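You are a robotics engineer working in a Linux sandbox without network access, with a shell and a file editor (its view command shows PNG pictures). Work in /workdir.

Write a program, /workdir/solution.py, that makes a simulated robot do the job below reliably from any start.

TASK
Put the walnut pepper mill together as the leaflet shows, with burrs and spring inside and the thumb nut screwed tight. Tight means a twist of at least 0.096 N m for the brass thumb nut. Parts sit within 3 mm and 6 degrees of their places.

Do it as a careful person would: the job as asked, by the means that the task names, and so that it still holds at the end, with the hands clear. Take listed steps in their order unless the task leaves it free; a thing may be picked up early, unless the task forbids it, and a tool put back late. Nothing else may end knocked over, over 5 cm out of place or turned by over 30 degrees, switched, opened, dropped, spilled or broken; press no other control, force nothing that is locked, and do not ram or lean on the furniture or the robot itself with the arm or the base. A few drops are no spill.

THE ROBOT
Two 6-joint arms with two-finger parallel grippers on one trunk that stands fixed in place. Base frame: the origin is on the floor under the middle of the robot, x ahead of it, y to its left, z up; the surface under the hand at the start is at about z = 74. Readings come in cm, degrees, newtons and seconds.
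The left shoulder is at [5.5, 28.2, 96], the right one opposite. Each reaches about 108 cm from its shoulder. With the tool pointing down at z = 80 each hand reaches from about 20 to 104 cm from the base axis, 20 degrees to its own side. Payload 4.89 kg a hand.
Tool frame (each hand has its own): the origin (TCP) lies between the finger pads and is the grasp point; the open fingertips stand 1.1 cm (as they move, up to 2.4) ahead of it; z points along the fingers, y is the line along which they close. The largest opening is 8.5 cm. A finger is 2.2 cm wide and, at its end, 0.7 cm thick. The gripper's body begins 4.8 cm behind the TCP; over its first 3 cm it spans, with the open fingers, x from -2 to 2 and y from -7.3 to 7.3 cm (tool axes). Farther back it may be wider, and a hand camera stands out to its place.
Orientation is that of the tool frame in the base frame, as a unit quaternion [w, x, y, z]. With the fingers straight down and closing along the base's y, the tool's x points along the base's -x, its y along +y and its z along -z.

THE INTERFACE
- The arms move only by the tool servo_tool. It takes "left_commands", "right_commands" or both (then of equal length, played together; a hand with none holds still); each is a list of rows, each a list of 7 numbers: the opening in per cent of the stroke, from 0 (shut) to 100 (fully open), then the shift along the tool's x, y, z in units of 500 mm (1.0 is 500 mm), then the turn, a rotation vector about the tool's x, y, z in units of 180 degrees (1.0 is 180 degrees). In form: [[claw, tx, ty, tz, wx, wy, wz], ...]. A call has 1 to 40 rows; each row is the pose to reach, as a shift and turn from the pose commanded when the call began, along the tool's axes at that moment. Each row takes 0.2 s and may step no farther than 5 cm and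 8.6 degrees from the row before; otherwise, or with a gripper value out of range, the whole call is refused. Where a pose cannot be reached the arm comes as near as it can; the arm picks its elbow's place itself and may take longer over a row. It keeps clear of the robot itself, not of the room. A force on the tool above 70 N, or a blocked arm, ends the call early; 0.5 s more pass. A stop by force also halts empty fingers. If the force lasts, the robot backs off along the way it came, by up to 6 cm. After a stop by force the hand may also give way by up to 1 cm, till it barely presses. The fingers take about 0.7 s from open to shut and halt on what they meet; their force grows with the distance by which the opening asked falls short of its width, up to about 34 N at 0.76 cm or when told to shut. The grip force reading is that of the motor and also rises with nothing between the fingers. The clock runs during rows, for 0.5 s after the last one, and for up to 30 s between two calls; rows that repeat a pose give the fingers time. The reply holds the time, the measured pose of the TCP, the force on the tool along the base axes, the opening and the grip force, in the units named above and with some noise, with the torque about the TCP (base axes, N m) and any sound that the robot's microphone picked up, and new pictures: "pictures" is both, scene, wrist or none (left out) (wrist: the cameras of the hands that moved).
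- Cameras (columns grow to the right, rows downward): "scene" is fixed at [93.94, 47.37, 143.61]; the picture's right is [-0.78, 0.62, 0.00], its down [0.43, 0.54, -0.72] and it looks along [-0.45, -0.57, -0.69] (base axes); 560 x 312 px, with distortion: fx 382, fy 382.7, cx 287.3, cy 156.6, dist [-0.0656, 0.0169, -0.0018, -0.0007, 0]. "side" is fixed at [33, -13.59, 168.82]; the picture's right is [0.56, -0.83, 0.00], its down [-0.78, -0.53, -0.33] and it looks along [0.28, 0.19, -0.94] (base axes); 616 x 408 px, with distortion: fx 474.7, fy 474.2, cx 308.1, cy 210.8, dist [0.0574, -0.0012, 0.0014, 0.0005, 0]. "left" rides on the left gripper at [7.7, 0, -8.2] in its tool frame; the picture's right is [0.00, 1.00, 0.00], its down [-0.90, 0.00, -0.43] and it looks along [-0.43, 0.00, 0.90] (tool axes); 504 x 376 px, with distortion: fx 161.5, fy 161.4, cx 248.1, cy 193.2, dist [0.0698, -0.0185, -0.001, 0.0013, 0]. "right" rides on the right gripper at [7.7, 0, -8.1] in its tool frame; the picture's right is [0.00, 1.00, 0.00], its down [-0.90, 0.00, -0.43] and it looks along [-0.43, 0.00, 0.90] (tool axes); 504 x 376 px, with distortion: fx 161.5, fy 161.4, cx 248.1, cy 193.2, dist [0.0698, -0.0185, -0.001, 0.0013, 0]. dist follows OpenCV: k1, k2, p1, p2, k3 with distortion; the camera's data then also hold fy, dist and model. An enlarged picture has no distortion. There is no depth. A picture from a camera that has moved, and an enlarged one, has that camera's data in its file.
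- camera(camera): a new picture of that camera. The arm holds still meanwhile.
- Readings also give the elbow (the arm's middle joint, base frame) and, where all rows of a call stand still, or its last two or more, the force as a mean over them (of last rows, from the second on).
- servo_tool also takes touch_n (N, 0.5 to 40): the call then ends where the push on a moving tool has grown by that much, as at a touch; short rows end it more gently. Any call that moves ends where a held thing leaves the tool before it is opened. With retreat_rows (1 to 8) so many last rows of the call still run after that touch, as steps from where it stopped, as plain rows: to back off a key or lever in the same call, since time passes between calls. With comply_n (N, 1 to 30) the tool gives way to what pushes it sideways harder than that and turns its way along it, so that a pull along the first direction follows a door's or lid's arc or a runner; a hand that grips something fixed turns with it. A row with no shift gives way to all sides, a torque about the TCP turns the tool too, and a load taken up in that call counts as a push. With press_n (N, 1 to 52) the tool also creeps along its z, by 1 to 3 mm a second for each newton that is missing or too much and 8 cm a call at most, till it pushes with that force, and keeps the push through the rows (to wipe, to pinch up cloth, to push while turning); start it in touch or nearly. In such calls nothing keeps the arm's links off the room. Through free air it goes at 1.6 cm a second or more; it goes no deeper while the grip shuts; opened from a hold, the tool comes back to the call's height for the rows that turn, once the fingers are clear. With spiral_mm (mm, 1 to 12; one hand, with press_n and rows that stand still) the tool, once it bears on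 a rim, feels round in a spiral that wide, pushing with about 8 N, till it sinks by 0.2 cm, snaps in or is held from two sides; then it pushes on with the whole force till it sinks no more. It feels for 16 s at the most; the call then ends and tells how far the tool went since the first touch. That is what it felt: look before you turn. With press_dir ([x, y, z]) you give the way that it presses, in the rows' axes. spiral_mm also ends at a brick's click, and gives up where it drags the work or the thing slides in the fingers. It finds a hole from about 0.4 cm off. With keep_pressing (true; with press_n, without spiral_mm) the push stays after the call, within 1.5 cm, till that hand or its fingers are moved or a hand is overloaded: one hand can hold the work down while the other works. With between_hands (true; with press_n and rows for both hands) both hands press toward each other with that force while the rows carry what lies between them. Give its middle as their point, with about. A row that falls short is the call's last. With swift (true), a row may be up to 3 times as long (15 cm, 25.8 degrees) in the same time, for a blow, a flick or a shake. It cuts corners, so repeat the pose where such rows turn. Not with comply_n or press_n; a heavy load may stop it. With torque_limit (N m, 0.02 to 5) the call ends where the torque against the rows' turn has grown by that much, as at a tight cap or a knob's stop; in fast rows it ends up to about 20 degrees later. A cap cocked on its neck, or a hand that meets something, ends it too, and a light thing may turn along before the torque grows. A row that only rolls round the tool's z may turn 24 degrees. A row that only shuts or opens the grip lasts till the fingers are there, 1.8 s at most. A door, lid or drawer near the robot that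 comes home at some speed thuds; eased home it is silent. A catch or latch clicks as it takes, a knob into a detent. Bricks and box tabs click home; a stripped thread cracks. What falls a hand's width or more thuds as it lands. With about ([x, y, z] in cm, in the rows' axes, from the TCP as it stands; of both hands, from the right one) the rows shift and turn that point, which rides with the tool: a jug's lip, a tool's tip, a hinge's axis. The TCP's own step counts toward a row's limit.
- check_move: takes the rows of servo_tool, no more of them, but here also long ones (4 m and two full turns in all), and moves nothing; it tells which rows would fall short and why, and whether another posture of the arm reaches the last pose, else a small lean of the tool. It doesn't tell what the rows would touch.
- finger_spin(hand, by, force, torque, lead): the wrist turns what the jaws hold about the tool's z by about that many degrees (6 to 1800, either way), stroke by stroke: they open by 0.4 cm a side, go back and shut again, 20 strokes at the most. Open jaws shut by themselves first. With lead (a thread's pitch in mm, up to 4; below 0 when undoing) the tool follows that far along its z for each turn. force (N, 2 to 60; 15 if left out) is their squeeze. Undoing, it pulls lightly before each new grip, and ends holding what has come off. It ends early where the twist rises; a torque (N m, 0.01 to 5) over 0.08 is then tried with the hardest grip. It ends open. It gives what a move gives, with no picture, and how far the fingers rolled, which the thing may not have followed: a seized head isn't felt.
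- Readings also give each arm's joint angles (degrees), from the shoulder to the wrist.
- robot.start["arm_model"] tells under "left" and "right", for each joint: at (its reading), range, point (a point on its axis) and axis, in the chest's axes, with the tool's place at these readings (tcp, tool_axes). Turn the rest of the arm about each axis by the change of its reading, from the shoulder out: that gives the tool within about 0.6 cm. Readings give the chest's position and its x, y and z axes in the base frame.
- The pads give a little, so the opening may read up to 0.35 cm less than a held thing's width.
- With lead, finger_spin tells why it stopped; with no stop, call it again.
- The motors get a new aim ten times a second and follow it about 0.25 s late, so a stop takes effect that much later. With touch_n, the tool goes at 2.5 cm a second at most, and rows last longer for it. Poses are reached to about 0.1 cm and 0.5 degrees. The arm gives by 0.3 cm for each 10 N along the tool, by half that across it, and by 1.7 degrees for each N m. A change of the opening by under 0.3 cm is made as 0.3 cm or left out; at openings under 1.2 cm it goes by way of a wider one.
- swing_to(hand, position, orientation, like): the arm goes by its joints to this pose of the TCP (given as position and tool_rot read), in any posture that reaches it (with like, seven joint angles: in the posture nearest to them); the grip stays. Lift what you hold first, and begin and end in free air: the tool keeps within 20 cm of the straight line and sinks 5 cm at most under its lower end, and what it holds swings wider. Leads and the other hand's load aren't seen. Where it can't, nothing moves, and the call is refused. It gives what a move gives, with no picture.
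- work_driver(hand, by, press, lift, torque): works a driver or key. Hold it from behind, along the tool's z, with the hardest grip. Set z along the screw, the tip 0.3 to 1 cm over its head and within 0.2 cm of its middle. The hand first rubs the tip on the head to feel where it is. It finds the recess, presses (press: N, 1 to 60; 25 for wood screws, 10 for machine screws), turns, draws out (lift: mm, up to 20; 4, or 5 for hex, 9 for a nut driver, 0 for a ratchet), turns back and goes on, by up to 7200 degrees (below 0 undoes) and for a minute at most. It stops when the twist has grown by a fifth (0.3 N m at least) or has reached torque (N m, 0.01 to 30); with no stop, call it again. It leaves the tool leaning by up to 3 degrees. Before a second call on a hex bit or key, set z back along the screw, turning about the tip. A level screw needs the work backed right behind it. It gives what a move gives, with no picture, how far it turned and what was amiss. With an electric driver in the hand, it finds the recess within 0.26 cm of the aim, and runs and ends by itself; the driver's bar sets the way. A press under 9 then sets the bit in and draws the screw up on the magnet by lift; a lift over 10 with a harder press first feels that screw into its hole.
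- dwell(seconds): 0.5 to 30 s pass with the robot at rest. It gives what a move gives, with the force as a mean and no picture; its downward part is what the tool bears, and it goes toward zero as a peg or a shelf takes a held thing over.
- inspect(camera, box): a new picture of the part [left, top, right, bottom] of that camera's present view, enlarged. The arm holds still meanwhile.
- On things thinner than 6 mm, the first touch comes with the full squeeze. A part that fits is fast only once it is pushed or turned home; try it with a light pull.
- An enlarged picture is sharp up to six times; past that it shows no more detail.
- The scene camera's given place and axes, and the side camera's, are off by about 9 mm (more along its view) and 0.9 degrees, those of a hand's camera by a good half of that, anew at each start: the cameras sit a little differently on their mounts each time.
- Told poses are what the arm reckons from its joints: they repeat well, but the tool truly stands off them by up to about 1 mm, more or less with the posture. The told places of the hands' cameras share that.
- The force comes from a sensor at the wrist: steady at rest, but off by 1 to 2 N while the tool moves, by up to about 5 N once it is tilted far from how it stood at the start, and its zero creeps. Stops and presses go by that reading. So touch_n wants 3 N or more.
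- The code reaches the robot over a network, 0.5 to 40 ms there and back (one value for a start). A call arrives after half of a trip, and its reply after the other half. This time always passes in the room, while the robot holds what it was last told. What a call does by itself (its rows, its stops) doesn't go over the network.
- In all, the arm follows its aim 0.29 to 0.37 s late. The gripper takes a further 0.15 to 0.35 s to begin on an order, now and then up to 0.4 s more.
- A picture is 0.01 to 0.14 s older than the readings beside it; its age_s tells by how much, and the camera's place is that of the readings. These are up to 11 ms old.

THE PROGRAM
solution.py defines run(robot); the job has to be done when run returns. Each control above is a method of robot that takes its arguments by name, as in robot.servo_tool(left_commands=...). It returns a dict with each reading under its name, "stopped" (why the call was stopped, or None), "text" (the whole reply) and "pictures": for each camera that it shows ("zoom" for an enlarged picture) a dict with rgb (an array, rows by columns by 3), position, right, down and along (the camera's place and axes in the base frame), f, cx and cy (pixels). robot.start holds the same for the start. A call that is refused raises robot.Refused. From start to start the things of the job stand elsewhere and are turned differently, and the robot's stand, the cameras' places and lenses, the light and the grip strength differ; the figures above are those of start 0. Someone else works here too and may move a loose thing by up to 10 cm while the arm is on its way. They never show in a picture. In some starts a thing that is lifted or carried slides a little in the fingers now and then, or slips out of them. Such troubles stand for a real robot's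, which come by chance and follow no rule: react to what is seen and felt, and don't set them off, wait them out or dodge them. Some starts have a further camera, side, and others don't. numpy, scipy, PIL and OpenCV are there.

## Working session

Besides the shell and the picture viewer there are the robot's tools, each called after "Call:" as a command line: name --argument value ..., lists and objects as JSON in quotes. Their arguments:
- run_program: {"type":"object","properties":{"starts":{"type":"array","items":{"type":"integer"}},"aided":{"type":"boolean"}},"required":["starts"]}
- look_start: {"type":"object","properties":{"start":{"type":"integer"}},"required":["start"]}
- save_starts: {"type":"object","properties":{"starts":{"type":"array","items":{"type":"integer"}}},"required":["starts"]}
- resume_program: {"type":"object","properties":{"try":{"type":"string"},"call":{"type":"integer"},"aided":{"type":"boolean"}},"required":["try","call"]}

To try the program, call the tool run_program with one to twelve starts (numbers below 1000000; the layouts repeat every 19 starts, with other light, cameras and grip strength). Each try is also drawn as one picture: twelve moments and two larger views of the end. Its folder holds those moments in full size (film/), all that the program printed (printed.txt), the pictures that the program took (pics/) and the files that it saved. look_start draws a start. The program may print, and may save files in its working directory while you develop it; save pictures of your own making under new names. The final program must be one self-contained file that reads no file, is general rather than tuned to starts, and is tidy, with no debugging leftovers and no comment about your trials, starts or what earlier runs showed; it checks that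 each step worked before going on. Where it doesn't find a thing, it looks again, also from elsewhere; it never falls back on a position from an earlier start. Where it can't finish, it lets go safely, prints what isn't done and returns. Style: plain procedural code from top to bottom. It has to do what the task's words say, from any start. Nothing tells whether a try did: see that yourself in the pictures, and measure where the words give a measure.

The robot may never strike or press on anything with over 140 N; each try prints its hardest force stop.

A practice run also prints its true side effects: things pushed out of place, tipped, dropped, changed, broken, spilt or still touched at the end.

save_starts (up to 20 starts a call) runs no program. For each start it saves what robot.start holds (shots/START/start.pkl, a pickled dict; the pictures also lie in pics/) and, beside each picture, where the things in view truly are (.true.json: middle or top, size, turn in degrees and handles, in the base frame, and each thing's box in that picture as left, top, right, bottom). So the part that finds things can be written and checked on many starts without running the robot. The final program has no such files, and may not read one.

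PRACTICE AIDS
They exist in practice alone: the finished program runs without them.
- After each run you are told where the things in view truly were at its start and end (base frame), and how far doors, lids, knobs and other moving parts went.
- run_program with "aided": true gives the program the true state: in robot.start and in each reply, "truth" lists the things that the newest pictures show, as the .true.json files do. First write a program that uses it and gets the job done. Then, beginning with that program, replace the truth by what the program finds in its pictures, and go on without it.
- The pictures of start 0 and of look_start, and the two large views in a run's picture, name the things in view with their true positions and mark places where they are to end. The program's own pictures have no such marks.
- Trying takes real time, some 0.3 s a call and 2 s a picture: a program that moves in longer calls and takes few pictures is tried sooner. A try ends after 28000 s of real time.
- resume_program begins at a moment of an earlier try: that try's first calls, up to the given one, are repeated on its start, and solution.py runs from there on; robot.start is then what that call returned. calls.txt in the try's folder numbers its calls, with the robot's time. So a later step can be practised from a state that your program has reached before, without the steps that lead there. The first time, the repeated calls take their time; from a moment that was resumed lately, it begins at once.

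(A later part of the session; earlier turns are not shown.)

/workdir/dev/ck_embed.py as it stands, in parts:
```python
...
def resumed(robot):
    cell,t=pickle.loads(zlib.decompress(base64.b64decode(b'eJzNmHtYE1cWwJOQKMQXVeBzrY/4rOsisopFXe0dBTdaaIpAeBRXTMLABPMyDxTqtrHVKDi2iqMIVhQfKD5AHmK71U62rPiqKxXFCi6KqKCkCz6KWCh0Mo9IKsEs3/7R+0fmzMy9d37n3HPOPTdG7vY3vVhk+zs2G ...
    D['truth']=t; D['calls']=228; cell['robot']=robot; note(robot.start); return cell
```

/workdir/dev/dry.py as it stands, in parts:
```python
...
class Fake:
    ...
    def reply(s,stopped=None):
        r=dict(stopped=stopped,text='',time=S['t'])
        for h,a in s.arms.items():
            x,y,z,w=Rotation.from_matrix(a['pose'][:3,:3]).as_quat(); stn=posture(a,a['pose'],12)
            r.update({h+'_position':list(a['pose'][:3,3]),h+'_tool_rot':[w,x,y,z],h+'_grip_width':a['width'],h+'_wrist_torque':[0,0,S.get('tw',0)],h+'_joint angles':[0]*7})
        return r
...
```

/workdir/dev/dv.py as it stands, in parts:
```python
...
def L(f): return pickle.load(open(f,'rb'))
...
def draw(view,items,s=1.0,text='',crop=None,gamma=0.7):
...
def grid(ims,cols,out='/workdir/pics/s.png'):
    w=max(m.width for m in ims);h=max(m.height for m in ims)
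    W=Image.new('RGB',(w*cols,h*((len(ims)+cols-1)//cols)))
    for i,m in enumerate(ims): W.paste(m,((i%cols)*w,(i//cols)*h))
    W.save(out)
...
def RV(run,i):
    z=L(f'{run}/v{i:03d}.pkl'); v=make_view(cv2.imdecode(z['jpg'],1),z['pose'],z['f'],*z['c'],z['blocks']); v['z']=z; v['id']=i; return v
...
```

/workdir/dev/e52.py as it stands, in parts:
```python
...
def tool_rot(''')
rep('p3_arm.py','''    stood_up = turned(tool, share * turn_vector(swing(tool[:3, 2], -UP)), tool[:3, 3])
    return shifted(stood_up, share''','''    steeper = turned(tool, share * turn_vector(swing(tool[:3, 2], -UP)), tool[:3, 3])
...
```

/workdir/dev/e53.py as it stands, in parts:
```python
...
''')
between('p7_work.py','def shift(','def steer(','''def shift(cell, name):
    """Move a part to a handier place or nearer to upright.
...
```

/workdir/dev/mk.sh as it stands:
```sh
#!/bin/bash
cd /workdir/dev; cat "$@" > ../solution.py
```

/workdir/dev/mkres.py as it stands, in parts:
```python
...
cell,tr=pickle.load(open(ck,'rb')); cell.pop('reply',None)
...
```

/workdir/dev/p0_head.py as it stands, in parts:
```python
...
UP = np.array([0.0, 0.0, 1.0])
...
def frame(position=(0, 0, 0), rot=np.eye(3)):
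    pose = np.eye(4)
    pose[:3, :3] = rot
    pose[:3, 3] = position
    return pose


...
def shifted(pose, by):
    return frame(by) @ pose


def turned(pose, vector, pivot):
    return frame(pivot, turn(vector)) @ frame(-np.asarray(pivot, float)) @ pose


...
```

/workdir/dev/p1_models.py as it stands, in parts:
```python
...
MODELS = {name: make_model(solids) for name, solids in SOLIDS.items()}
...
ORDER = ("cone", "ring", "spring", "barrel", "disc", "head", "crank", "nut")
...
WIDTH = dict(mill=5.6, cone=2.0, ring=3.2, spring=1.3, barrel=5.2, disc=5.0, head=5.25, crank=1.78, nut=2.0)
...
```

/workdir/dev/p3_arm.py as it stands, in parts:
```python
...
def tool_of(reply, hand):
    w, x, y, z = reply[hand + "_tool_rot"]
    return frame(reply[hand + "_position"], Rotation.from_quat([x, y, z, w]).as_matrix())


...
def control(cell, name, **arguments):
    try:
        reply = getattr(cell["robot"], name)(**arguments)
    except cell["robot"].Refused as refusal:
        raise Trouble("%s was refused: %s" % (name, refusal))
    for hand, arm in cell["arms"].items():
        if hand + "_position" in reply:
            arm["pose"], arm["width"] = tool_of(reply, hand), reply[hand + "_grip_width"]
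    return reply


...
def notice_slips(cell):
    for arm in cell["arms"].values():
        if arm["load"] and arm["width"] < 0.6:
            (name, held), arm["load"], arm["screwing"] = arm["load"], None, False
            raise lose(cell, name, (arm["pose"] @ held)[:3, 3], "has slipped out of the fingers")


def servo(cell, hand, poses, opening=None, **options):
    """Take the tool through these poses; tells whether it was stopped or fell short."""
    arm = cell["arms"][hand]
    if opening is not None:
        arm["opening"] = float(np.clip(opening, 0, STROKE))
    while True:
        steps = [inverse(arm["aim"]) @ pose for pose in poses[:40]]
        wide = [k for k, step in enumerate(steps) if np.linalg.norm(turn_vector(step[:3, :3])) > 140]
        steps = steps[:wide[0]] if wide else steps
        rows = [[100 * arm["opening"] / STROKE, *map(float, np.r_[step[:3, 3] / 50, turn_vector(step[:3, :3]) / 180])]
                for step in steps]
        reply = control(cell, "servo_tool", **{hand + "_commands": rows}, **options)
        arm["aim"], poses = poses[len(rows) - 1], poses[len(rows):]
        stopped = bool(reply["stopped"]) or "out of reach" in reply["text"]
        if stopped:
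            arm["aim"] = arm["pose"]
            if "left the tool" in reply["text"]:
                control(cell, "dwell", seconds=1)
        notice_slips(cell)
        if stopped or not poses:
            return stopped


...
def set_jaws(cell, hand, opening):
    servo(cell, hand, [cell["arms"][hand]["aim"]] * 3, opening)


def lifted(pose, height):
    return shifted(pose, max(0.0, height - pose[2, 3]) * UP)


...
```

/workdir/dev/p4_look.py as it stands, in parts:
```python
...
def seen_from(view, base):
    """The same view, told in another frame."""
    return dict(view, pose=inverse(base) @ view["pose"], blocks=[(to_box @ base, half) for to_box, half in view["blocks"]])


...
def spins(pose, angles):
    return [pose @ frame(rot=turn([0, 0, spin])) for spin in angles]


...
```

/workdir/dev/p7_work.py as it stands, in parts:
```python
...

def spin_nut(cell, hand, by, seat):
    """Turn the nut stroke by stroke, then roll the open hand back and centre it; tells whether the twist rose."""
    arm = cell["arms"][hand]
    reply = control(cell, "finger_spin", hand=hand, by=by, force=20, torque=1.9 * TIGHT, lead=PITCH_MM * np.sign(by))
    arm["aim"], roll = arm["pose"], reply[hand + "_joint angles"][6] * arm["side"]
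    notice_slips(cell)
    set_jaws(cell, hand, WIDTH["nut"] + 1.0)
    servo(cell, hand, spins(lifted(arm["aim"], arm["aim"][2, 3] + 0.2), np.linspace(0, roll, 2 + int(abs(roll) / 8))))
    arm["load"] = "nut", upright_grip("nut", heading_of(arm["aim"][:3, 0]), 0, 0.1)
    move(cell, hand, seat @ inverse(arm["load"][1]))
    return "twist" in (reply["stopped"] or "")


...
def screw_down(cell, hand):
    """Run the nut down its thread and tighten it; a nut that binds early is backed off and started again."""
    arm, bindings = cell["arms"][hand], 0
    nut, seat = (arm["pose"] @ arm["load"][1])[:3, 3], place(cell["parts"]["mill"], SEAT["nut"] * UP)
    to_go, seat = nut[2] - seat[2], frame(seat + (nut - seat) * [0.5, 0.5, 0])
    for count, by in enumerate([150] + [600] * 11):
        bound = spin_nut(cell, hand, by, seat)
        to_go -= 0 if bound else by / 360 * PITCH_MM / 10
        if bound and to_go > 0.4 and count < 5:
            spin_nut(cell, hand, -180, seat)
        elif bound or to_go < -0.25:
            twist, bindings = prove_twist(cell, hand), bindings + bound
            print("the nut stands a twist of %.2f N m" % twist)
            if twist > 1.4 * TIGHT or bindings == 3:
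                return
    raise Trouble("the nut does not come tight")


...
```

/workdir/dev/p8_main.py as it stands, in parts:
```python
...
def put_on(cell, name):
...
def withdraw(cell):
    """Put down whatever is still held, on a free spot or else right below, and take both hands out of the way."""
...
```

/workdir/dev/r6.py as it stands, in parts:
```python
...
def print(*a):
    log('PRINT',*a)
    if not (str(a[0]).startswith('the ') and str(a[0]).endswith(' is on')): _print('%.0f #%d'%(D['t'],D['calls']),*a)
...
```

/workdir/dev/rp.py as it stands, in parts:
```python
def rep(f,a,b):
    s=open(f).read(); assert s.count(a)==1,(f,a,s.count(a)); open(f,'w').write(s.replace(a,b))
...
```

```bash
cd /workdir/dev; python - <<'E'
from rp import *
rep('p3_arm.py','''            arm["pose"], arm["width"] = tool_of(reply, hand), reply[hand + "_grip_width"]
''','''            arm["pose"], arm["width"] = tool_of(reply, hand), reply[hand + "_grip_width"]
            arm["roll"] = reply[hand + "_joint angles"][6] * arm["side"]
''')
rep('p7_work.py','''def spin_nut(cell, hand, by, seat):''','''def unwind(cell, hand, pose, axis):
    """Turn the hand from a pose about an upright axis till the wrist is in the middle of its range."""
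    roll = cell["arms"][hand]["roll"]
    servo(cell, hand, [turned(pose, -spin * UP, axis) for spin in np.linspace(0, roll, 2 + int(abs(roll) / 8))])


def spin_nut(cell, hand, by, seat):''')
rep('p7_work.py','''    arm["aim"], roll = arm["pose"], reply[hand + "_joint angles"][6] * arm["side"]
    notice_slips(cell)
    set_jaws(cell, hand, WIDTH["nut"] + 1.0)
    servo(cell, hand, spins(lifted(arm["aim"], arm["aim"][2, 3] + 0.2), np.linspace(0, roll, 2 + int(abs(roll) / 8))))
''','''    arm["aim"] = arm["pose"]
    notice_slips(cell)
    set_jaws(cell, hand, WIDTH["nut"] + 1.0)
    unwind(cell, hand, shifted(arm["aim"], 0.2 * UP), arm["aim"][:3, 3])
''')
rep('p7_work.py','''    to_go, seat = nut[2] - seat[2], frame(seat + (nut - seat) * [0.5, 0.5, 0])
''','''    to_go, seat = nut[2] - seat[2], frame(seat + (nut - seat) * [0.5, 0.5, 0])
    if arm["roll"] < -25:
        unwind(cell, hand, arm["aim"], nut)
''')
E
grep -n "joint angles" dry.py t25.py | head; cat mkres.py; grep -n "#25[0-9]\|#27[0-3]" /workdir/runs/029_start83/log.txt | cut -c1-120 | head -20; ls /workdir/runs/029_start83/ck_nut*
```

```text
dry.py:49:            r.update({h+'_position':list(a['pose'][:3,3]),h+'_tool_rot':[w,x,y,z],h+'_grip_width':a['width'],h+'_wrist_torque':[0,0,S.get('tw',0)],h+'_joint angles':[0]*7})
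import sys,glob,base64,zlib,subprocess
ck=glob.glob(f'/workdir/runs/{sys.argv[1]}*/ck_{sys.argv[2]}*.pkl')[0]
import pickle
cell,tr=pickle.load(open(ck,'rb')); cell.pop('reply',None)
open('ck_embed.py','w').write("import base64,zlib\ndef resumed(robot):\n    cell,t=pickle.loads(zlib.decompress(base64.b64decode(%r)))\n    D['truth']=t; D['calls']=%s; cell['robot']=robot; note(robot.start); MODELS['mill']=mill_model(cell['done']); return cell\n"%(base64.b64encode(zlib.compress(pickle.dumps((cell,tr)))),ck.split('_')[-1][:-4]))
subprocess.run('./mk.sh p[0-9]_*.py dbg.py ck_embed.py '+sys.argv[3],shell=True); print(ck)
398:547.6 #250 servo_tool right 16 {'touch_n': 10} [49.94 -0.83 80.28] F [1.3, -0.1, 1.0] T [0.01, 0.18, -0.01] w 3.67 j
399:547.6 #251 view 76 right [204. 169. 288. 232.]
401:550.3 #252 servo_tool right 3 {} [49.91 -0.8  79.22] F [0.5, -0.1, 0.4] T [0.01, 0.08, 0.01] w 3.67 j7 29.7  
402:552.3 #253 servo_tool right 7 {'touch_n': 6} [49.93 -0.81 76.78] F [0.7, 0.6, 0.5] T [-0.09, 0.09, 0.0] w 3.67 j7 29
403:554.2 #254 servo_tool right 3 {} [49.93 -0.81 76.78] F [0.7, 0.8, 0.8] T [-0.11, 0.11, 0.0] w 1.96 j7 29.7  
404:555.8 #255 servo_tool right 5 {} [49.95 -0.81 79.25] F [0.6, 0.0, -0.4] T [0.0, 0.09, -0.01] w 1.96 j7 29.7  
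405:555.8 #256 view 77 right [205. 190. 289. 253.]
408:559.1 #257 servo_tool right 11 {} [49.98 -0.82 94.95] F [0.4, 0.1, -0.7] T [-0.01, 0.07, -0.01] w 1.96 j7 29.7  
409:562.6 #258 servo_tool right 14 {} [ 45.84 -45.94 105.2 ] F [0.7, 0.2, 0.1] T [-0.04, 0.1, -0.01] w 1.96 j7 -25.1  
410:567.5 #259 servo_tool left 21 {} [73.66 13.29 94.47] F [-1.3, 0.9, 2.0] T [0.1, -0.06, 0.13] w 8.5 j7 110.3  
424:591.5 #270 servo_tool right 2 {} [75.88  5.03 95.01] F [0.6, 0.0, -0.6] T [0.01, 0.09, 0.0] w 1.96 j7 122.4  
425:592.8 #271 servo_tool right 3 {} [75.89  5.03 93.48] F [0.6, 0.0, 0.0] T [0.0, 0.09, 0.0] w 1.96 j7 122.3  
426:595.7 #272 servo_tool right 14 {'touch_n': 4} [75.85  5.07 92.75] F [0.7, 0.3, 0.7] T [-0.05, 0.1, 0.01] w 1.96 j7 1
429:612.6 #273 finger_spin right 0 {'hand': 'right', 'by': 150, 'force': 20, 'torque': 0.1824, 'lead': np.float64(0.8)} 
/workdir/runs/029_start83/ck_nut_245.pkl
/workdir/runs/029_start83/ck_nut_299.pkl
/workdir/runs/029_start83/ck_nut_329.pkl
/workdir/runs/029_start83/ck_nut_336.pkl
/workdir/runs/029_start83/ck_nut_353.pkl
/workdir/runs/029_start83/ck_nut_370.pkl
/workdir/runs/029_start83/ck_nut_390.pkl
```

```bash
cd /workdir/dev; cat r6.py; cat > rn.py <<'E'
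def run(robot):
    cell=resumed(robot)
    try:
        for name in ORDER:
            if name not in cell['done']: put_on(cell,name)
    except Trouble as t: print(t)
    withdraw(cell); print('done',cell['done'])
E
python mkres.py 029_start83 nut_245 rn.py
```

```text
_print=print
def print(*a):
    log('PRINT',*a)
    if not (str(a[0]).startswith('the ') and str(a[0]).endswith(' is on')): _print('%.0f #%d'%(D['t'],D['calls']),*a)
_advance=advance
def advance(cell,name):
    checkpoint(cell,name); return _advance(cell,name)
_overview=overview
def overview(cell,hand,middle):
    D['nosave']=1
    try: v=_overview(cell,hand,middle)
    finally: D['nosave']=0
    save_view(v,'mos_%d'%D['calls'],board=cell['board'],covered=np.packbits(v['rgb'].sum(2)>0),arms=cell['arms']); return v
_guesses=guesses
def guesses(*a):
    D['quiet']=1; g=_guesses(*a); D['quiet']=0
    log('guesses',' '.join('%s %.0f %s t%.0f;'%(n,w,np.round(place(p,MODELS[n]['middle']),1),angle(p[:3,2],UP)) for w,n,p,v in g)); return g
_fit_resting=fit_resting
def fit_resting(cell,name,views,*a):
    q=D.get('quiet'); D['quiet']=1; p=_fit_resting(cell,name,views,*a); D['quiet']=q
    if not q:
        s=np.divide(*support([(MODELS[name],v) for v in views],p))
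        log('   rest',name,[v['id'] for v in views],'%.2f'%s,p[:3,3],'z',p[:3,2],'yaw %.1f'%heading_of(p[:3,0]))
        D.setdefault('fits',[]).append((name if name!='mill' else MODELS[name]['solids'],[(v.get('id'),v['pose']) for v in views],p,s))
    return p
def wrapped(fn):
    def f(cell,*a):
        r=fn(cell,*a); log('==',fn.__name__,[x for x in a if isinstance(x,(str,float))],'->',r if np.ndim(r)==0 else ''); return r
    return f
for _n in ('find_on_shaft','lowest_release','shift','calibrate','prove_twist','spin_nut','stands_well','thread','lower'): globals()[_n]=wrapped(globals()[_n])
_teeth=teeth_showing
def teeth_showing(*a):
    r=_teeth(*a); log('teeth',r); return r
/workdir/runs/029_start83/ck_nut_245.pkl
```

Call:
resume_program --try "029_start83" --call 245 --aided true

```text
start 83: the program crashed; ended at 3004 s after 628 calls; force stops 0; side effects: none; picture: runs/030_start83/film.png
truly, at the start (base frame, cm): mill foot middle [76.2, 4.6, 82.6], turned 22.0 degrees; white cone burr middle [49.8, -13.1, 74.8], turned -70.0 degrees; grey ring burr middle [58.7, -8.6, 76.1], turned -114.0 degrees; steel spring middle [78.2, -10.8, 76.4], turned 86.0 degrees; walnut barrel middle [59.8, 10.9, 79.6], turned 165.0 degrees; brass bearing disc middle [76.7, -28.6, 75.7], turned -76.0 degrees; walnut mill head middle [71.0, -5.7, 76.4], turned -170.0 degrees; brass crank middle [57.3, -21.7, 76.3], turned 0.0 degrees; brass thumb nut middle [50.1, -0.9, 74.9], turned -71.0 degrees; grey plastic board middle [65.8, -12.0, 74.6], turned -90.0 degrees; pepper mill leaflet middle [91.4, -14.2, 87.3], turned -90.0 degrees; herb rub tin middle [38.8, 51.5, 75.2], turned -79.0 degrees
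truly, at the end (base frame, cm): mill foot middle [76.0, 4.7, 82.6], turned 25.0 degrees; white cone burr middle [76.0, 4.7, 77.4], turned -153.0 degrees; grey ring burr middle [75.9, 4.7, 77.5], turned 135.0 degrees; steel spring middle [75.9, 4.8, 79.4], turned -142.0 degrees; walnut barrel middle [76.0, 4.7, 81.0], turned 129.0 degrees; brass bearing disc middle [75.9, 4.7, 85.3], turned -173.0 degrees; walnut mill head middle [75.9, 4.7, 87.0], turned 167.0 degrees; brass crank middle [77.2, 2.6, 89.3], turned -61.0 degrees; brass thumb nut middle [81.0, -4.0, 75.0], turned -23.0 degrees; herb rub tin middle [38.8, 51.5, 75.2], turned -79.0 degrees; brown gift box right inner wall middle [39.5, 60.8, 74.1], turned to -0.0 degrees (shut 90.0, open 0.0); brown gift box right wall top middle [39.5, 63.8, 74.1], turned to -0.0 degrees (shut 90.0, open 0.0); brown gift box right back ear middle [47.3, 67.8, 74.1], turned to 0.0 degrees (shut 90.0, open 0.0); brown gift box right outer wall middle [39.5, 66.9, 74.1], turned to -0.0 degrees (shut 90.0, open 0.0); brown gift box right lid wing middle [55.2, 68.8, 74.1], turned to 0.0 degrees (shut 90.0, open 0.0); brown gift box right front ear middle [31.7, 67.8, 74.1], turned to -0.0 degrees (shut 90.0, open 0.0)
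truly, parts that move: brown gift box right inner wall turns from 90 (shut) to 0 (open) degrees: -0 at the start, -0 to -0 on the way, -0 at the end; brown gift box right wall top turns from 90 (shut) to 0 (open) degrees: -0 at the start, -0 to -0 on the way, -0 at the end; brown gift box right back ear turns from 90 (shut) to 0 (open) degrees: 0 at the start, 0 to 0 on the way, 0 at the end; brown gift box right outer wall turns from 90 (shut) to 0 (open) degrees: -0 at the start, -0 to -0 on the way, -0 at the end; brown gift box right lid wing turns from 90 (shut) to 0 (open) degrees: 0 at the start, 0 to 0 on the way, 0 at the end; brown gift box right front ear turns from 90 (shut) to 0 (open) degrees: -0 at the start, -0 to -0 on the way, -0 at the end
the nut has slipped out of the fingers
the right hand was stopped on its way up
the nut lies where no hand can get at it
the nut lies where no hand can get at it
the nut lies where no hand can get at it
the nut lies where no hand can get at it
the nut lies where no hand can get at it
the nut lies where no hand can get at it
the nut lies where no hand can get at it
the nut lies where no hand can get at it
the nut lies where no hand can get at it
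Traceback (most recent call last):
  File "solution.py", line 1882, in run
    if name not in cell['done']: put_on(cell,name)
                                 ~~~~~~^^^^^^^^^^^
  File "solution.py", line 1782, in put_on
    recover(cell, name, mishaps)
    ~~~~~~~^^^^^^^^^^^^^^^^^^^^^
  File "solution.py", line 1741, in recover
    survey(cell)
    ~~~~~~^^^^^^
  File "solution.py", line 1106, in survey
    found += guesses(cell, overview(cell, OTHER[hand] if cell["arms"][hand]["load"] else hand, middle), names)
                           ~~~~~~~~^^^^^^^^^^^^^^^^^^^^^^^^^^^^^^^^^^^^^^^^^^^^^^^^^^^^^^^^^^^^^^^^^^^
  File "solution.py", line 916, in overview
    travel(cell, hand, stand, STROKE)
    ~~~~~~^^^^^^^^^^^^^^^^^^^^^^^^^^^
  File "solution.py", line 706, in travel
    servo(cell, hand, across, opening) or \
    ~~~~~^^^^^^^^^^^^^^^^^^^^^^^^^^^^^
  File "solution.py", line 620, in servo
    reply = control(cell, "servo_tool", **{hand + "_commands": rows}, **options)
  File "solution.py", line 1840, in control
    if D['t']>3000: raise SystemError('time cap')
                    ^^^^^^^^^^^^^^^^^^^^^^^^^^^^^
SystemError: time cap
```

```bash
cd /workdir/dev; awk '$1>=540 && $1<=700' /workdir/runs/030_start83/log.txt | cut -c1-260 | head -70; ls /workdir/runs/030_start83/ /workdir/runs/030_start83/film | head -60
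```

```text
543.0 #250 servo_tool right 16 {'touch_n': 10} [49.93 -0.83 80.26] F [1.2, 0.2, 0.6] T [-0.04, 0.17, 0.0] w 3.67 j7 30.5  
543.0 #251 view 2 right [204. 169. 288. 232.]
543.0    fit ['nut'] [1, 2] 0.71 [50.04 -0.93 74.01] z [-0. -0.  1.] yaw 0.4
543.0    fit ['nut'] [1, 2] 0.71 [50.04 -0.93 74.01] z [-0. -0.  1.] yaw 0.3
543.0    fit ['nut'] [1, 2] 0.32 [49.87 -0.95 75.9 ] z [-0.18  0.02 -0.98] yaw 178.9
543.0    fit ['nut'] [1, 2] 0.38 [49.78 -0.93 75.8 ] z [ 0.04  0.01 -1.  ] yaw 0.0
545.7 #252 servo_tool right 3 {} [49.93 -0.82 79.23] F [1.1, 0.3, 1.1] T [-0.03, 0.16, 0.0] w 3.67 j7 30.0  
547.7 #253 servo_tool right 7 {'touch_n': 6} [49.86 -0.77 76.71] F [0.8, 0.1, 0.4] T [-0.02, 0.12, 0.0] w 3.67 j7 30.0  
549.6 #254 servo_tool right 3 {} [49.86 -0.76 76.71] F [1.1, -0.3, 0.4] T [0.03, 0.16, 0.01] w 1.96 j7 29.5  
551.2 #255 servo_tool right 5 {} [49.92 -0.81 79.25] F [1.6, 0.4, 0.0] T [-0.06, 0.22, -0.01] w 1.96 j7 29.5  
551.2 #256 view 3 right [205. 190. 289. 253.]
551.2    fit ['nut'] [3] 0.56 [-0.24  0.    2.77] z [ 0. -0. -1.] yaw 179.8
551.2    fit ['nut'] [3] 0.62 [-0.25  0.02  2.73] z [ 0.05 -0.02 -1.  ] yaw -179.1
554.5 #257 servo_tool right 11 {} [49.99 -0.87 94.91] F [0.4, -0.3, -1.1] T [0.05, 0.07, -0.01] w 1.96 j7 29.4  
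558.0 #258 servo_tool right 14 {} [ 45.87 -45.92 105.16] F [0.9, 0.3, 0.1] T [-0.05, 0.13, -0.01] w 1.96 j7 -25.0  
562.9 #259 servo_tool left 21 {} [73.7  13.3  94.38] F [-1.5, 0.8, 1.9] T [0.1, -0.08, 0.21] w 8.5 j7 110.3  
570.2 #260 servo_tool left 18 {'touch_n': 10} [73.68 13.3  78.1 ] F [-1.5, 0.8, 1.9] T [0.12, -0.09, 0.22] w 8.5 j7 110.4  
574.4 #261 servo_tool left 18 {'touch_n': 6} [75.75  5.55 77.34] F [-1.3, 0.7, 2.0] T [0.14, -0.04, 0.17] w 8.5 j7 122.4  
576.1 #262 servo_tool left 3 {} [75.75  5.55 77.35] F [-1.3, 0.6, 1.8] T [0.13, -0.07, 0.19] w 6.19 j7 122.4  
577.7 #263 servo_tool left 3 {} [75.75  5.56 77.35] F [-1.5, 0.4, 1.8] T [0.12, -0.07, 0.25] w 5.56 j7 122.4  
581.9 #264 servo_tool right 16 {} [70.09  2.01 94.76] F [0.5, -0.2, 0.2] T [0.01, 0.06, 0.0] w 1.96 j7 121.7  
581.9 #265 view 4 right [247. 114. 331. 177.]
583.4 #266 servo_tool right 4 {} [80.65  0.54 94.72] F [0.2, 0.2, 0.1] T [-0.04, 0.02, 0.01] w 1.96 j7 117.8  
583.4 #267 view 5 right [168. 114. 252. 177.]
583.4    fit ['mill'] [4, 5] 0.39 [75.87  4.77 75.2 ] z [ 0.   -0.01  1.  ] yaw -67.7
583.4 #268 view 6 right [205. 192. 289. 254.]
583.4    fit ['nut'] [6] 0.51 [-0.35  0.    2.96] z [ 0.01 -0.   -1.  ] yaw 179.7
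583.4    fit ['nut'] [6] 0.56 [-0.35  0.01  2.93] z [ 0.04 -0.01 -1.  ] yaw 178.9
586.0 #269 servo_tool right 1 {} [80.67  0.64 94.91] F [0.4, 0.1, -0.2] T [-0.01, 0.05, 0.0] w 1.96 j7 117.9  
587.0 #270 servo_tool right 2 {} [75.97  5.16 95.01] F [0.8, 0.4, -0.2] T [-0.04, 0.12, -0.01] w 1.96 j7 122.5  
588.2 #271 servo_tool right 3 {} [75.89  5.16 93.37] F [0.6, 0.0, 0.0] T [0.01, 0.09, 0.0] w 1.96 j7 122.5  
589.5 #272 servo_tool right 3 {} [75.98  5.1  93.31] F [0.2, 0.4, 0.0] T [-0.07, 0.02, 0.0] w 1.96 j7 122.4  
592.4 #273 servo_tool right 14 {'touch_n': 4} [76.01  5.03 92.53] F [0.6, -0.5, 0.1] T [-0.08, 0.12, 0.01] w 1.96 j7 122.4 stopped in row 12 (right hand): the force on the tool changed by as much as was asked; the commanded pose now lies on the row's line, as 
596.4 #274 servo_tool right 17 {} [75.62  4.64 92.57] F [0.9, -0.1, -0.1] T [0.0, 0.06, -0.01] w 1.96 j7 0.2  
604.6 #275 finger_spin right 0 {'hand': 'right', 'by': 150, 'force': 20, 'torque': 0.1824, 'lead': np.float64(0.8)} [75.78  4.63 92.67] F [0.7, -0.1, -0.1] T [0.01, 0.1, 0.0] w 2.97 j7 150.4  heard: thud | fingers rolled: 150.0 | strokes: 2
605.8 #276 servo_tool right 3 {} [75.78  4.63 92.67] F [0.7, 0.0, 0.1] T [0.0, 0.1, 0.0] w 2.97 j7 150.4  
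610.1 #277 servo_tool right 18 {} [75.81  4.68 92.83] F [0.7, 0.2, -0.1] T [-0.02, 0.09, 0.0] w 2.97 j7 15.7  
611.1 #278 servo_tool right 2 {} [75.8   4.69 92.81] F [0.8, 0.1, 0.2] T [-0.02, 0.12, 0.01] w 2.97 j7 -0.4  
612.2 #279 servo_tool right 2 {} [75.97  4.76 91.75] F [1.1, 0.1, 0.3] T [-0.02, 0.16, 0.0] w 2.9 j7 -0.2  
652.6 #280 finger_spin right 0 {'hand': 'right', 'by': 600, 'force': 20, 'torque': 0.1824, 'lead': np.float64(0.8)} [75.94  4.73 91.77] F [0.1, 0.1, 0.0] T [-0.02, 0.01, -0.01] w 1.29 j7 59.7  fingers rolled: 600.0 | strokes: 5
654.2 #281 servo_tool right 3 {} [75.94  4.73 91.77] F [0.3, 0.2, -0.1] T [-0.03, 0.04, -0.01] w 3.01 j7 59.8  
656.7 #282 servo_tool right 9 {} [75.96  4.71 91.95] F [0.4, 0.2, -0.2] T [-0.02, 0.06, -0.01] w 3.01 j7 -0.2  
657.7 #283 servo_tool right 2 {} [75.93  4.71 91.78] F [0.5, -0.3, 0.3] T [0.05, 0.07, 0.0] w 3.01 j7 -0.2  
698.6 #284 finger_spin right 0 {'hand': 'right', 'by': 600, 'force': 20, 'torque': 0.1824, 'lead': np.float64(0.8)} [75.94  4.68 91.76] F [0.9, 0.1, -0.3] T [-0.01, 0.13, -0.01] w 1.29 j7 60.3  fingers rolled: 600.0 | strokes: 5
/workdir/runs/030_start83/:
calls.txt
film
film.png
fits.pkl
log.txt
pics
printed.txt
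solution.py
v001.pkl
v002.pkl
v003.pkl
v004.pkl
v005.pkl
v006.pkl
v007.pkl
v008.pkl
v009.pkl
v010.pkl
v011.pkl
v012.pkl
v013.pkl
v014.pkl
v015.pkl
v016.pkl
v017.pkl
v018.pkl
v019.pkl
v020.pkl
v021.pkl
v022.pkl
v023.pkl
v024.pkl
v025.pkl
v026.pkl
v027.pkl
v028.pkl
v029.pkl
v030.pkl
v031.pkl
v032.pkl
v033.pkl
v034.pkl
v035.pkl
v036.pkl
v037.pkl
v038.pkl
v039.pkl
v040.pkl
v041.pkl
v042.pkl
v043.pkl
v044.pkl
v045.pkl
v046.pkl
v047.pkl
v048.pkl
v049.pkl
v050.pkl
v051.pkl
```

View /workdir/runs/030_start83/film.png

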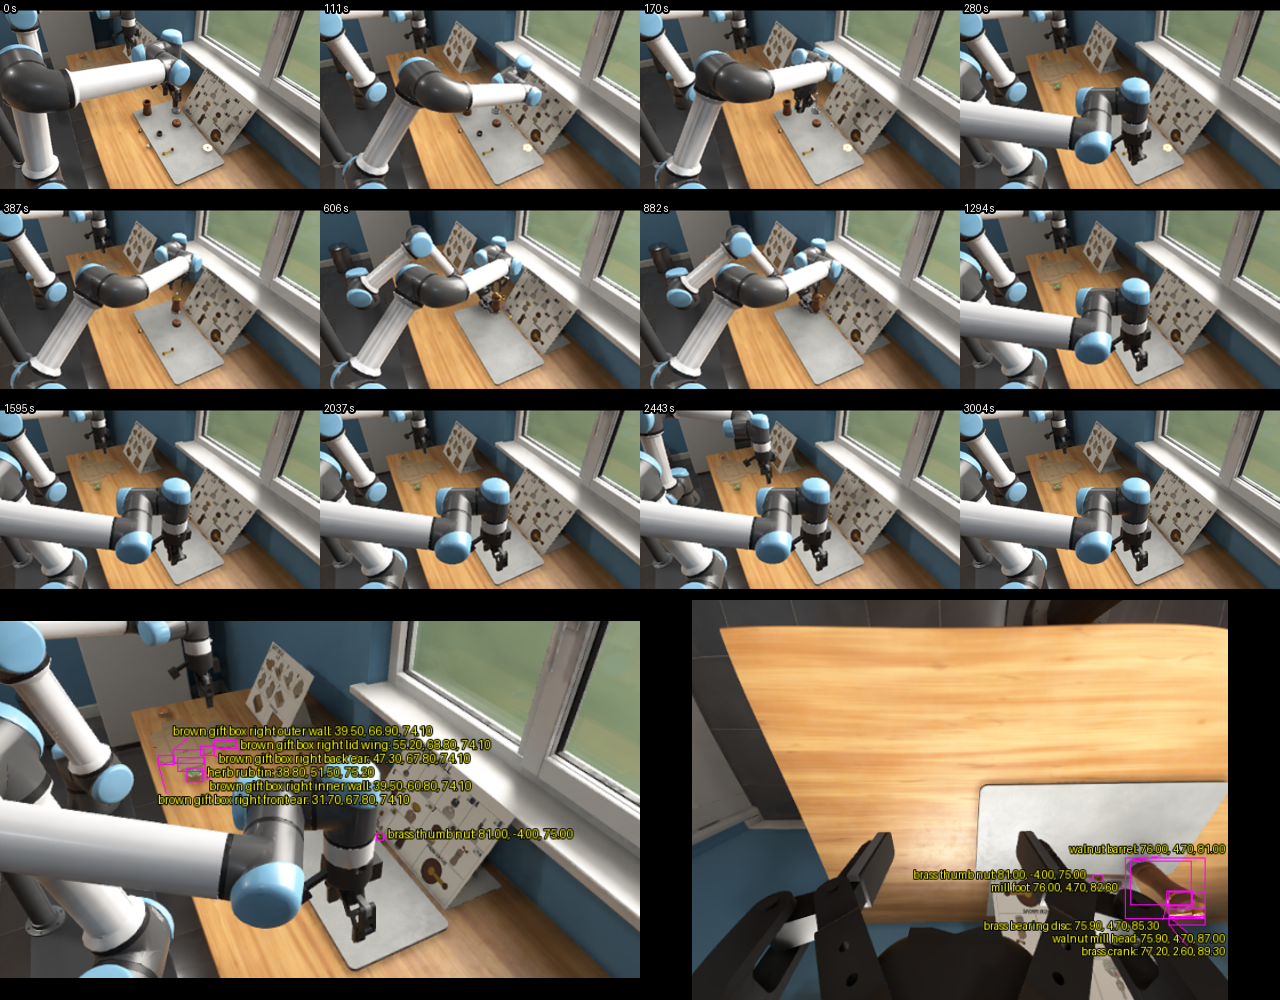

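```bash
cd /workdir/dev; cat sf.py; cat dv.py | head -60; grep "fit \['nut'\] \[\(77\|80\|123\|126\)\]" /workdir/runs/029_start83/log.txt
```

```text
from dv import *
run=glob.glob(f'../runs/{sys.argv[1]}*')[0]
showfits(run,[int(a) for a in sys.argv[4:]],int(sys.argv[2]),int(sys.argv[3]))
import os,sys,pickle,glob,time
import numpy as np
np.set_printoptions(precision=3, suppress=True, linewidth=160)
for _f in sorted(glob.glob('/workdir/dev/p[0-9]_*.py')): exec(compile(open(_f).read(),_f,'exec'))
from PIL import Image, ImageDraw
def L(f): return pickle.load(open(f,'rb'))
CAL0={'right':np.array([0.235,0.55,0.236,0.049,-0.192,-0.327]),'left':np.array([-0.594,0.104,0.82,-0.369,0.243,-0.157])}
def told(z):
    u,s,v=np.linalg.svd(np.array([z['right'],z['down'],z['along']]).T); return frame(z['position'],u@v)
def V(z,cal=CAL0,blocks=()):
    c=cal[z['cam']]
    return make_view(z['rgb'],told(z)@frame(c[:3],turn(c[3:])),z['f'],z['cx'],z['cy'],blocks)
def draw(view,items,s=1.0,text='',crop=None,gamma=0.7):
    im=np.uint8(255*(np.clip(view['image'],0,255)/255)**gamma)
    o=np.zeros(2)
    if crop is not None:
        c,half=crop; u,d=project(view,c); h=half*view['f']/d; o=u-h; s=s/(2*h)
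        im=cv2.warpAffine(im,np.array([[s,0,-o[0]*s+s/2-.5],[0,s,-o[1]*s+s/2-.5]]),(int(round(2*h*s)),)*2,flags=cv2.INTER_CUBIC)
    elif s!=1: im=cv2.resize(im,None,fx=s,fy=s,interpolation=cv2.INTER_CUBIC)
    m=Image.fromarray(im); d=ImageDraw.Draw(m)
    for model,pose in items:
        P,u,n,l=outline(model,pose,view)
        if len(P)<3: continue
        g,w=nearest_edges(view,u,n,1.5)
        for a,b,ww in zip((u-o+.5)*s-.5,n,w):
            t=b[::-1]*[1,-1]*1.2
            d.line([tuple(a-t),tuple(a+t)],fill=(0,255,0) if ww>.4 else (255,0,0))
    d.text((3,3),text,fill=(255,0,255))
    return m
def grid(ims,cols,out='/workdir/pics/s.png'):
    w=max(m.width for m in ims);h=max(m.height for m in ims)
    W=Image.new('RGB',(w*cols,h*((len(ims)+cols-1)//cols)))
    for i,m in enumerate(ims): W.paste(m,((i%cols)*w,(i//cols)*h))
    W.save(out)
NAMES={'mill foot':'foot','white cone burr':'cone','grey ring burr':'ring','steel spring':'spring','walnut barrel':'barrel','brass bearing disc':'disc','walnut mill head':'head','brass crank':'crank','brass thumb nut':'nut'}
def truth_pose(t):
    p=np.array(t['centre'],float); p[2]=t['foot_top_z'][0]
    if t['name']=='brass crank': p-=2.4*level(t['yaw'])
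    return frame(p,turn([0,0,t['yaw']]))
def rect(view,pose,xr,yr,s=150,step=.2,plane='xy',z=0,gamma=.7):
    xs=np.arange(xr[0],xr[1],1/s); ys=np.arange(yr[1],yr[0],-1/s)
    X,Y=np.meshgrid(xs,ys); P=np.dstack([X,Y,0*X+z] if plane=='xy' else [X,0*X+z,Y])
    u=np.float32(project(view,place(pose,P))[0])
    im=cv2.remap(view.get('rgb',view['image']),u,None,cv2.INTER_CUBIC)
    m=Image.fromarray(np.uint8(255*(np.clip(im,0,255)/255.)**gamma)).convert('RGBA'); ov=Image.new('RGBA',m.size,(0,0,0,0)); d=ImageDraw.Draw(ov)
    for x in np.arange(np.ceil(xr[0]/step)*step,xr[1],step):
        d.line([((x-xr[0])*s,0),((x-xr[0])*s,m.height)],fill=(0,255,255,60)); d.text(((x-xr[0])*s+2,2),'%g'%round(x,2),fill=(255,0,255,255))
    for y in np.arange(np.ceil(yr[0]/step)*step,yr[1],step):
        d.line([(0,(yr[1]-y)*s),(m.width,(yr[1]-y)*s)],fill=(0,255,255,60)); d.text((2,(yr[1]-y)*s+1),'%g'%round(y,2),fill=(255,0,255,255))
    return Image.alpha_composite(m,ov).convert('RGB')
def RV(run,i):
    z=L(f'{run}/v{i:03d}.pkl'); v=make_view(cv2.imdecode(z['jpg'],1),z['pose'],z['f'],*z['c'],z['blocks']); v['z']=z; v['id']=i; return v
def fit_items(run):
    for nm,vs,pose,q in L(run+'/fits.pkl'):
        M=MODELS[nm] if isinstance(nm,str) else None
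        yield nm,M,vs,pose,q
def fixc(solids):
    return [tuple(s and (dict(s,section=CIRCLE) if len(s['section'][0])==48 else s) for s in p) for p in solids]
def showfits(run,ids,s=378,cols=4):
    ims=[]; seen={}
555.8    fit ['nut'] [77] 0.59 [-0.16  0.    2.83] z [ 0. -0. -1.] yaw 179.8
555.8    fit ['nut'] [77] 0.65 [-0.15 -0.    2.78] z [ 0.05  0.01 -1.  ] yaw 179.7
588.1    fit ['nut'] [80] 0.51 [-0.26  0.    3.01] z [ 0.01 -0.   -1.  ] yaw 179.6
588.1    fit ['nut'] [80] 0.57 [-0.26  0.01  2.99] z [ 0.04 -0.01 -1.  ] yaw 178.6
979.7    fit ['nut'] [123] 0.65 [-0.04 -0.    2.68] z [ 0.  0. -1.] yaw -157.6
979.7    fit ['nut'] [123] 0.71 [-0.04 -0.    2.65] z [ 0.05  0.   -1.  ] yaw -160.5
1011.6    fit ['nut'] [126] 0.61 [-0.07 -0.    2.76] z [ 0.01 -0.   -1.  ] yaw -158.6
1011.6    fit ['nut'] [126] 0.63 [-0.03  0.02  2.65] z [ 0.04 -0.01 -1.  ] yaw -159.6
```

```bash
cd /workdir/dev; cat > t58.py <<'E'
from dv import *
ims=[]
for run,ids in (('030_start83',(3,6)),('029_start83',(77,80)),('029_start83',(123,126))):
    F={vs[0][0]:pose for nm,vs,pose,q in L(f'../runs/{run}/fits.pkl') if isinstance(nm,str) and nm=='nut' and len(vs)==1}
    for i in ids:
        v=RV(f'../runs/{run}',i); z=v['z']; w=seen_from(v,z['tool'])
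        ims.append(draw(w,[(MODELS['nut'],F[i])],420,f'{run} {i} {F[i][:3,3]}',crop=(np.array([0,0,2.]),2.0)))
        ims.append(draw(w,[],420,'',crop=(np.array([0,0,2.]),2.0)))
grid(ims,4)
E
OMP_NUM_THREADS=1 python t58.py
```

```text
(no output)
```

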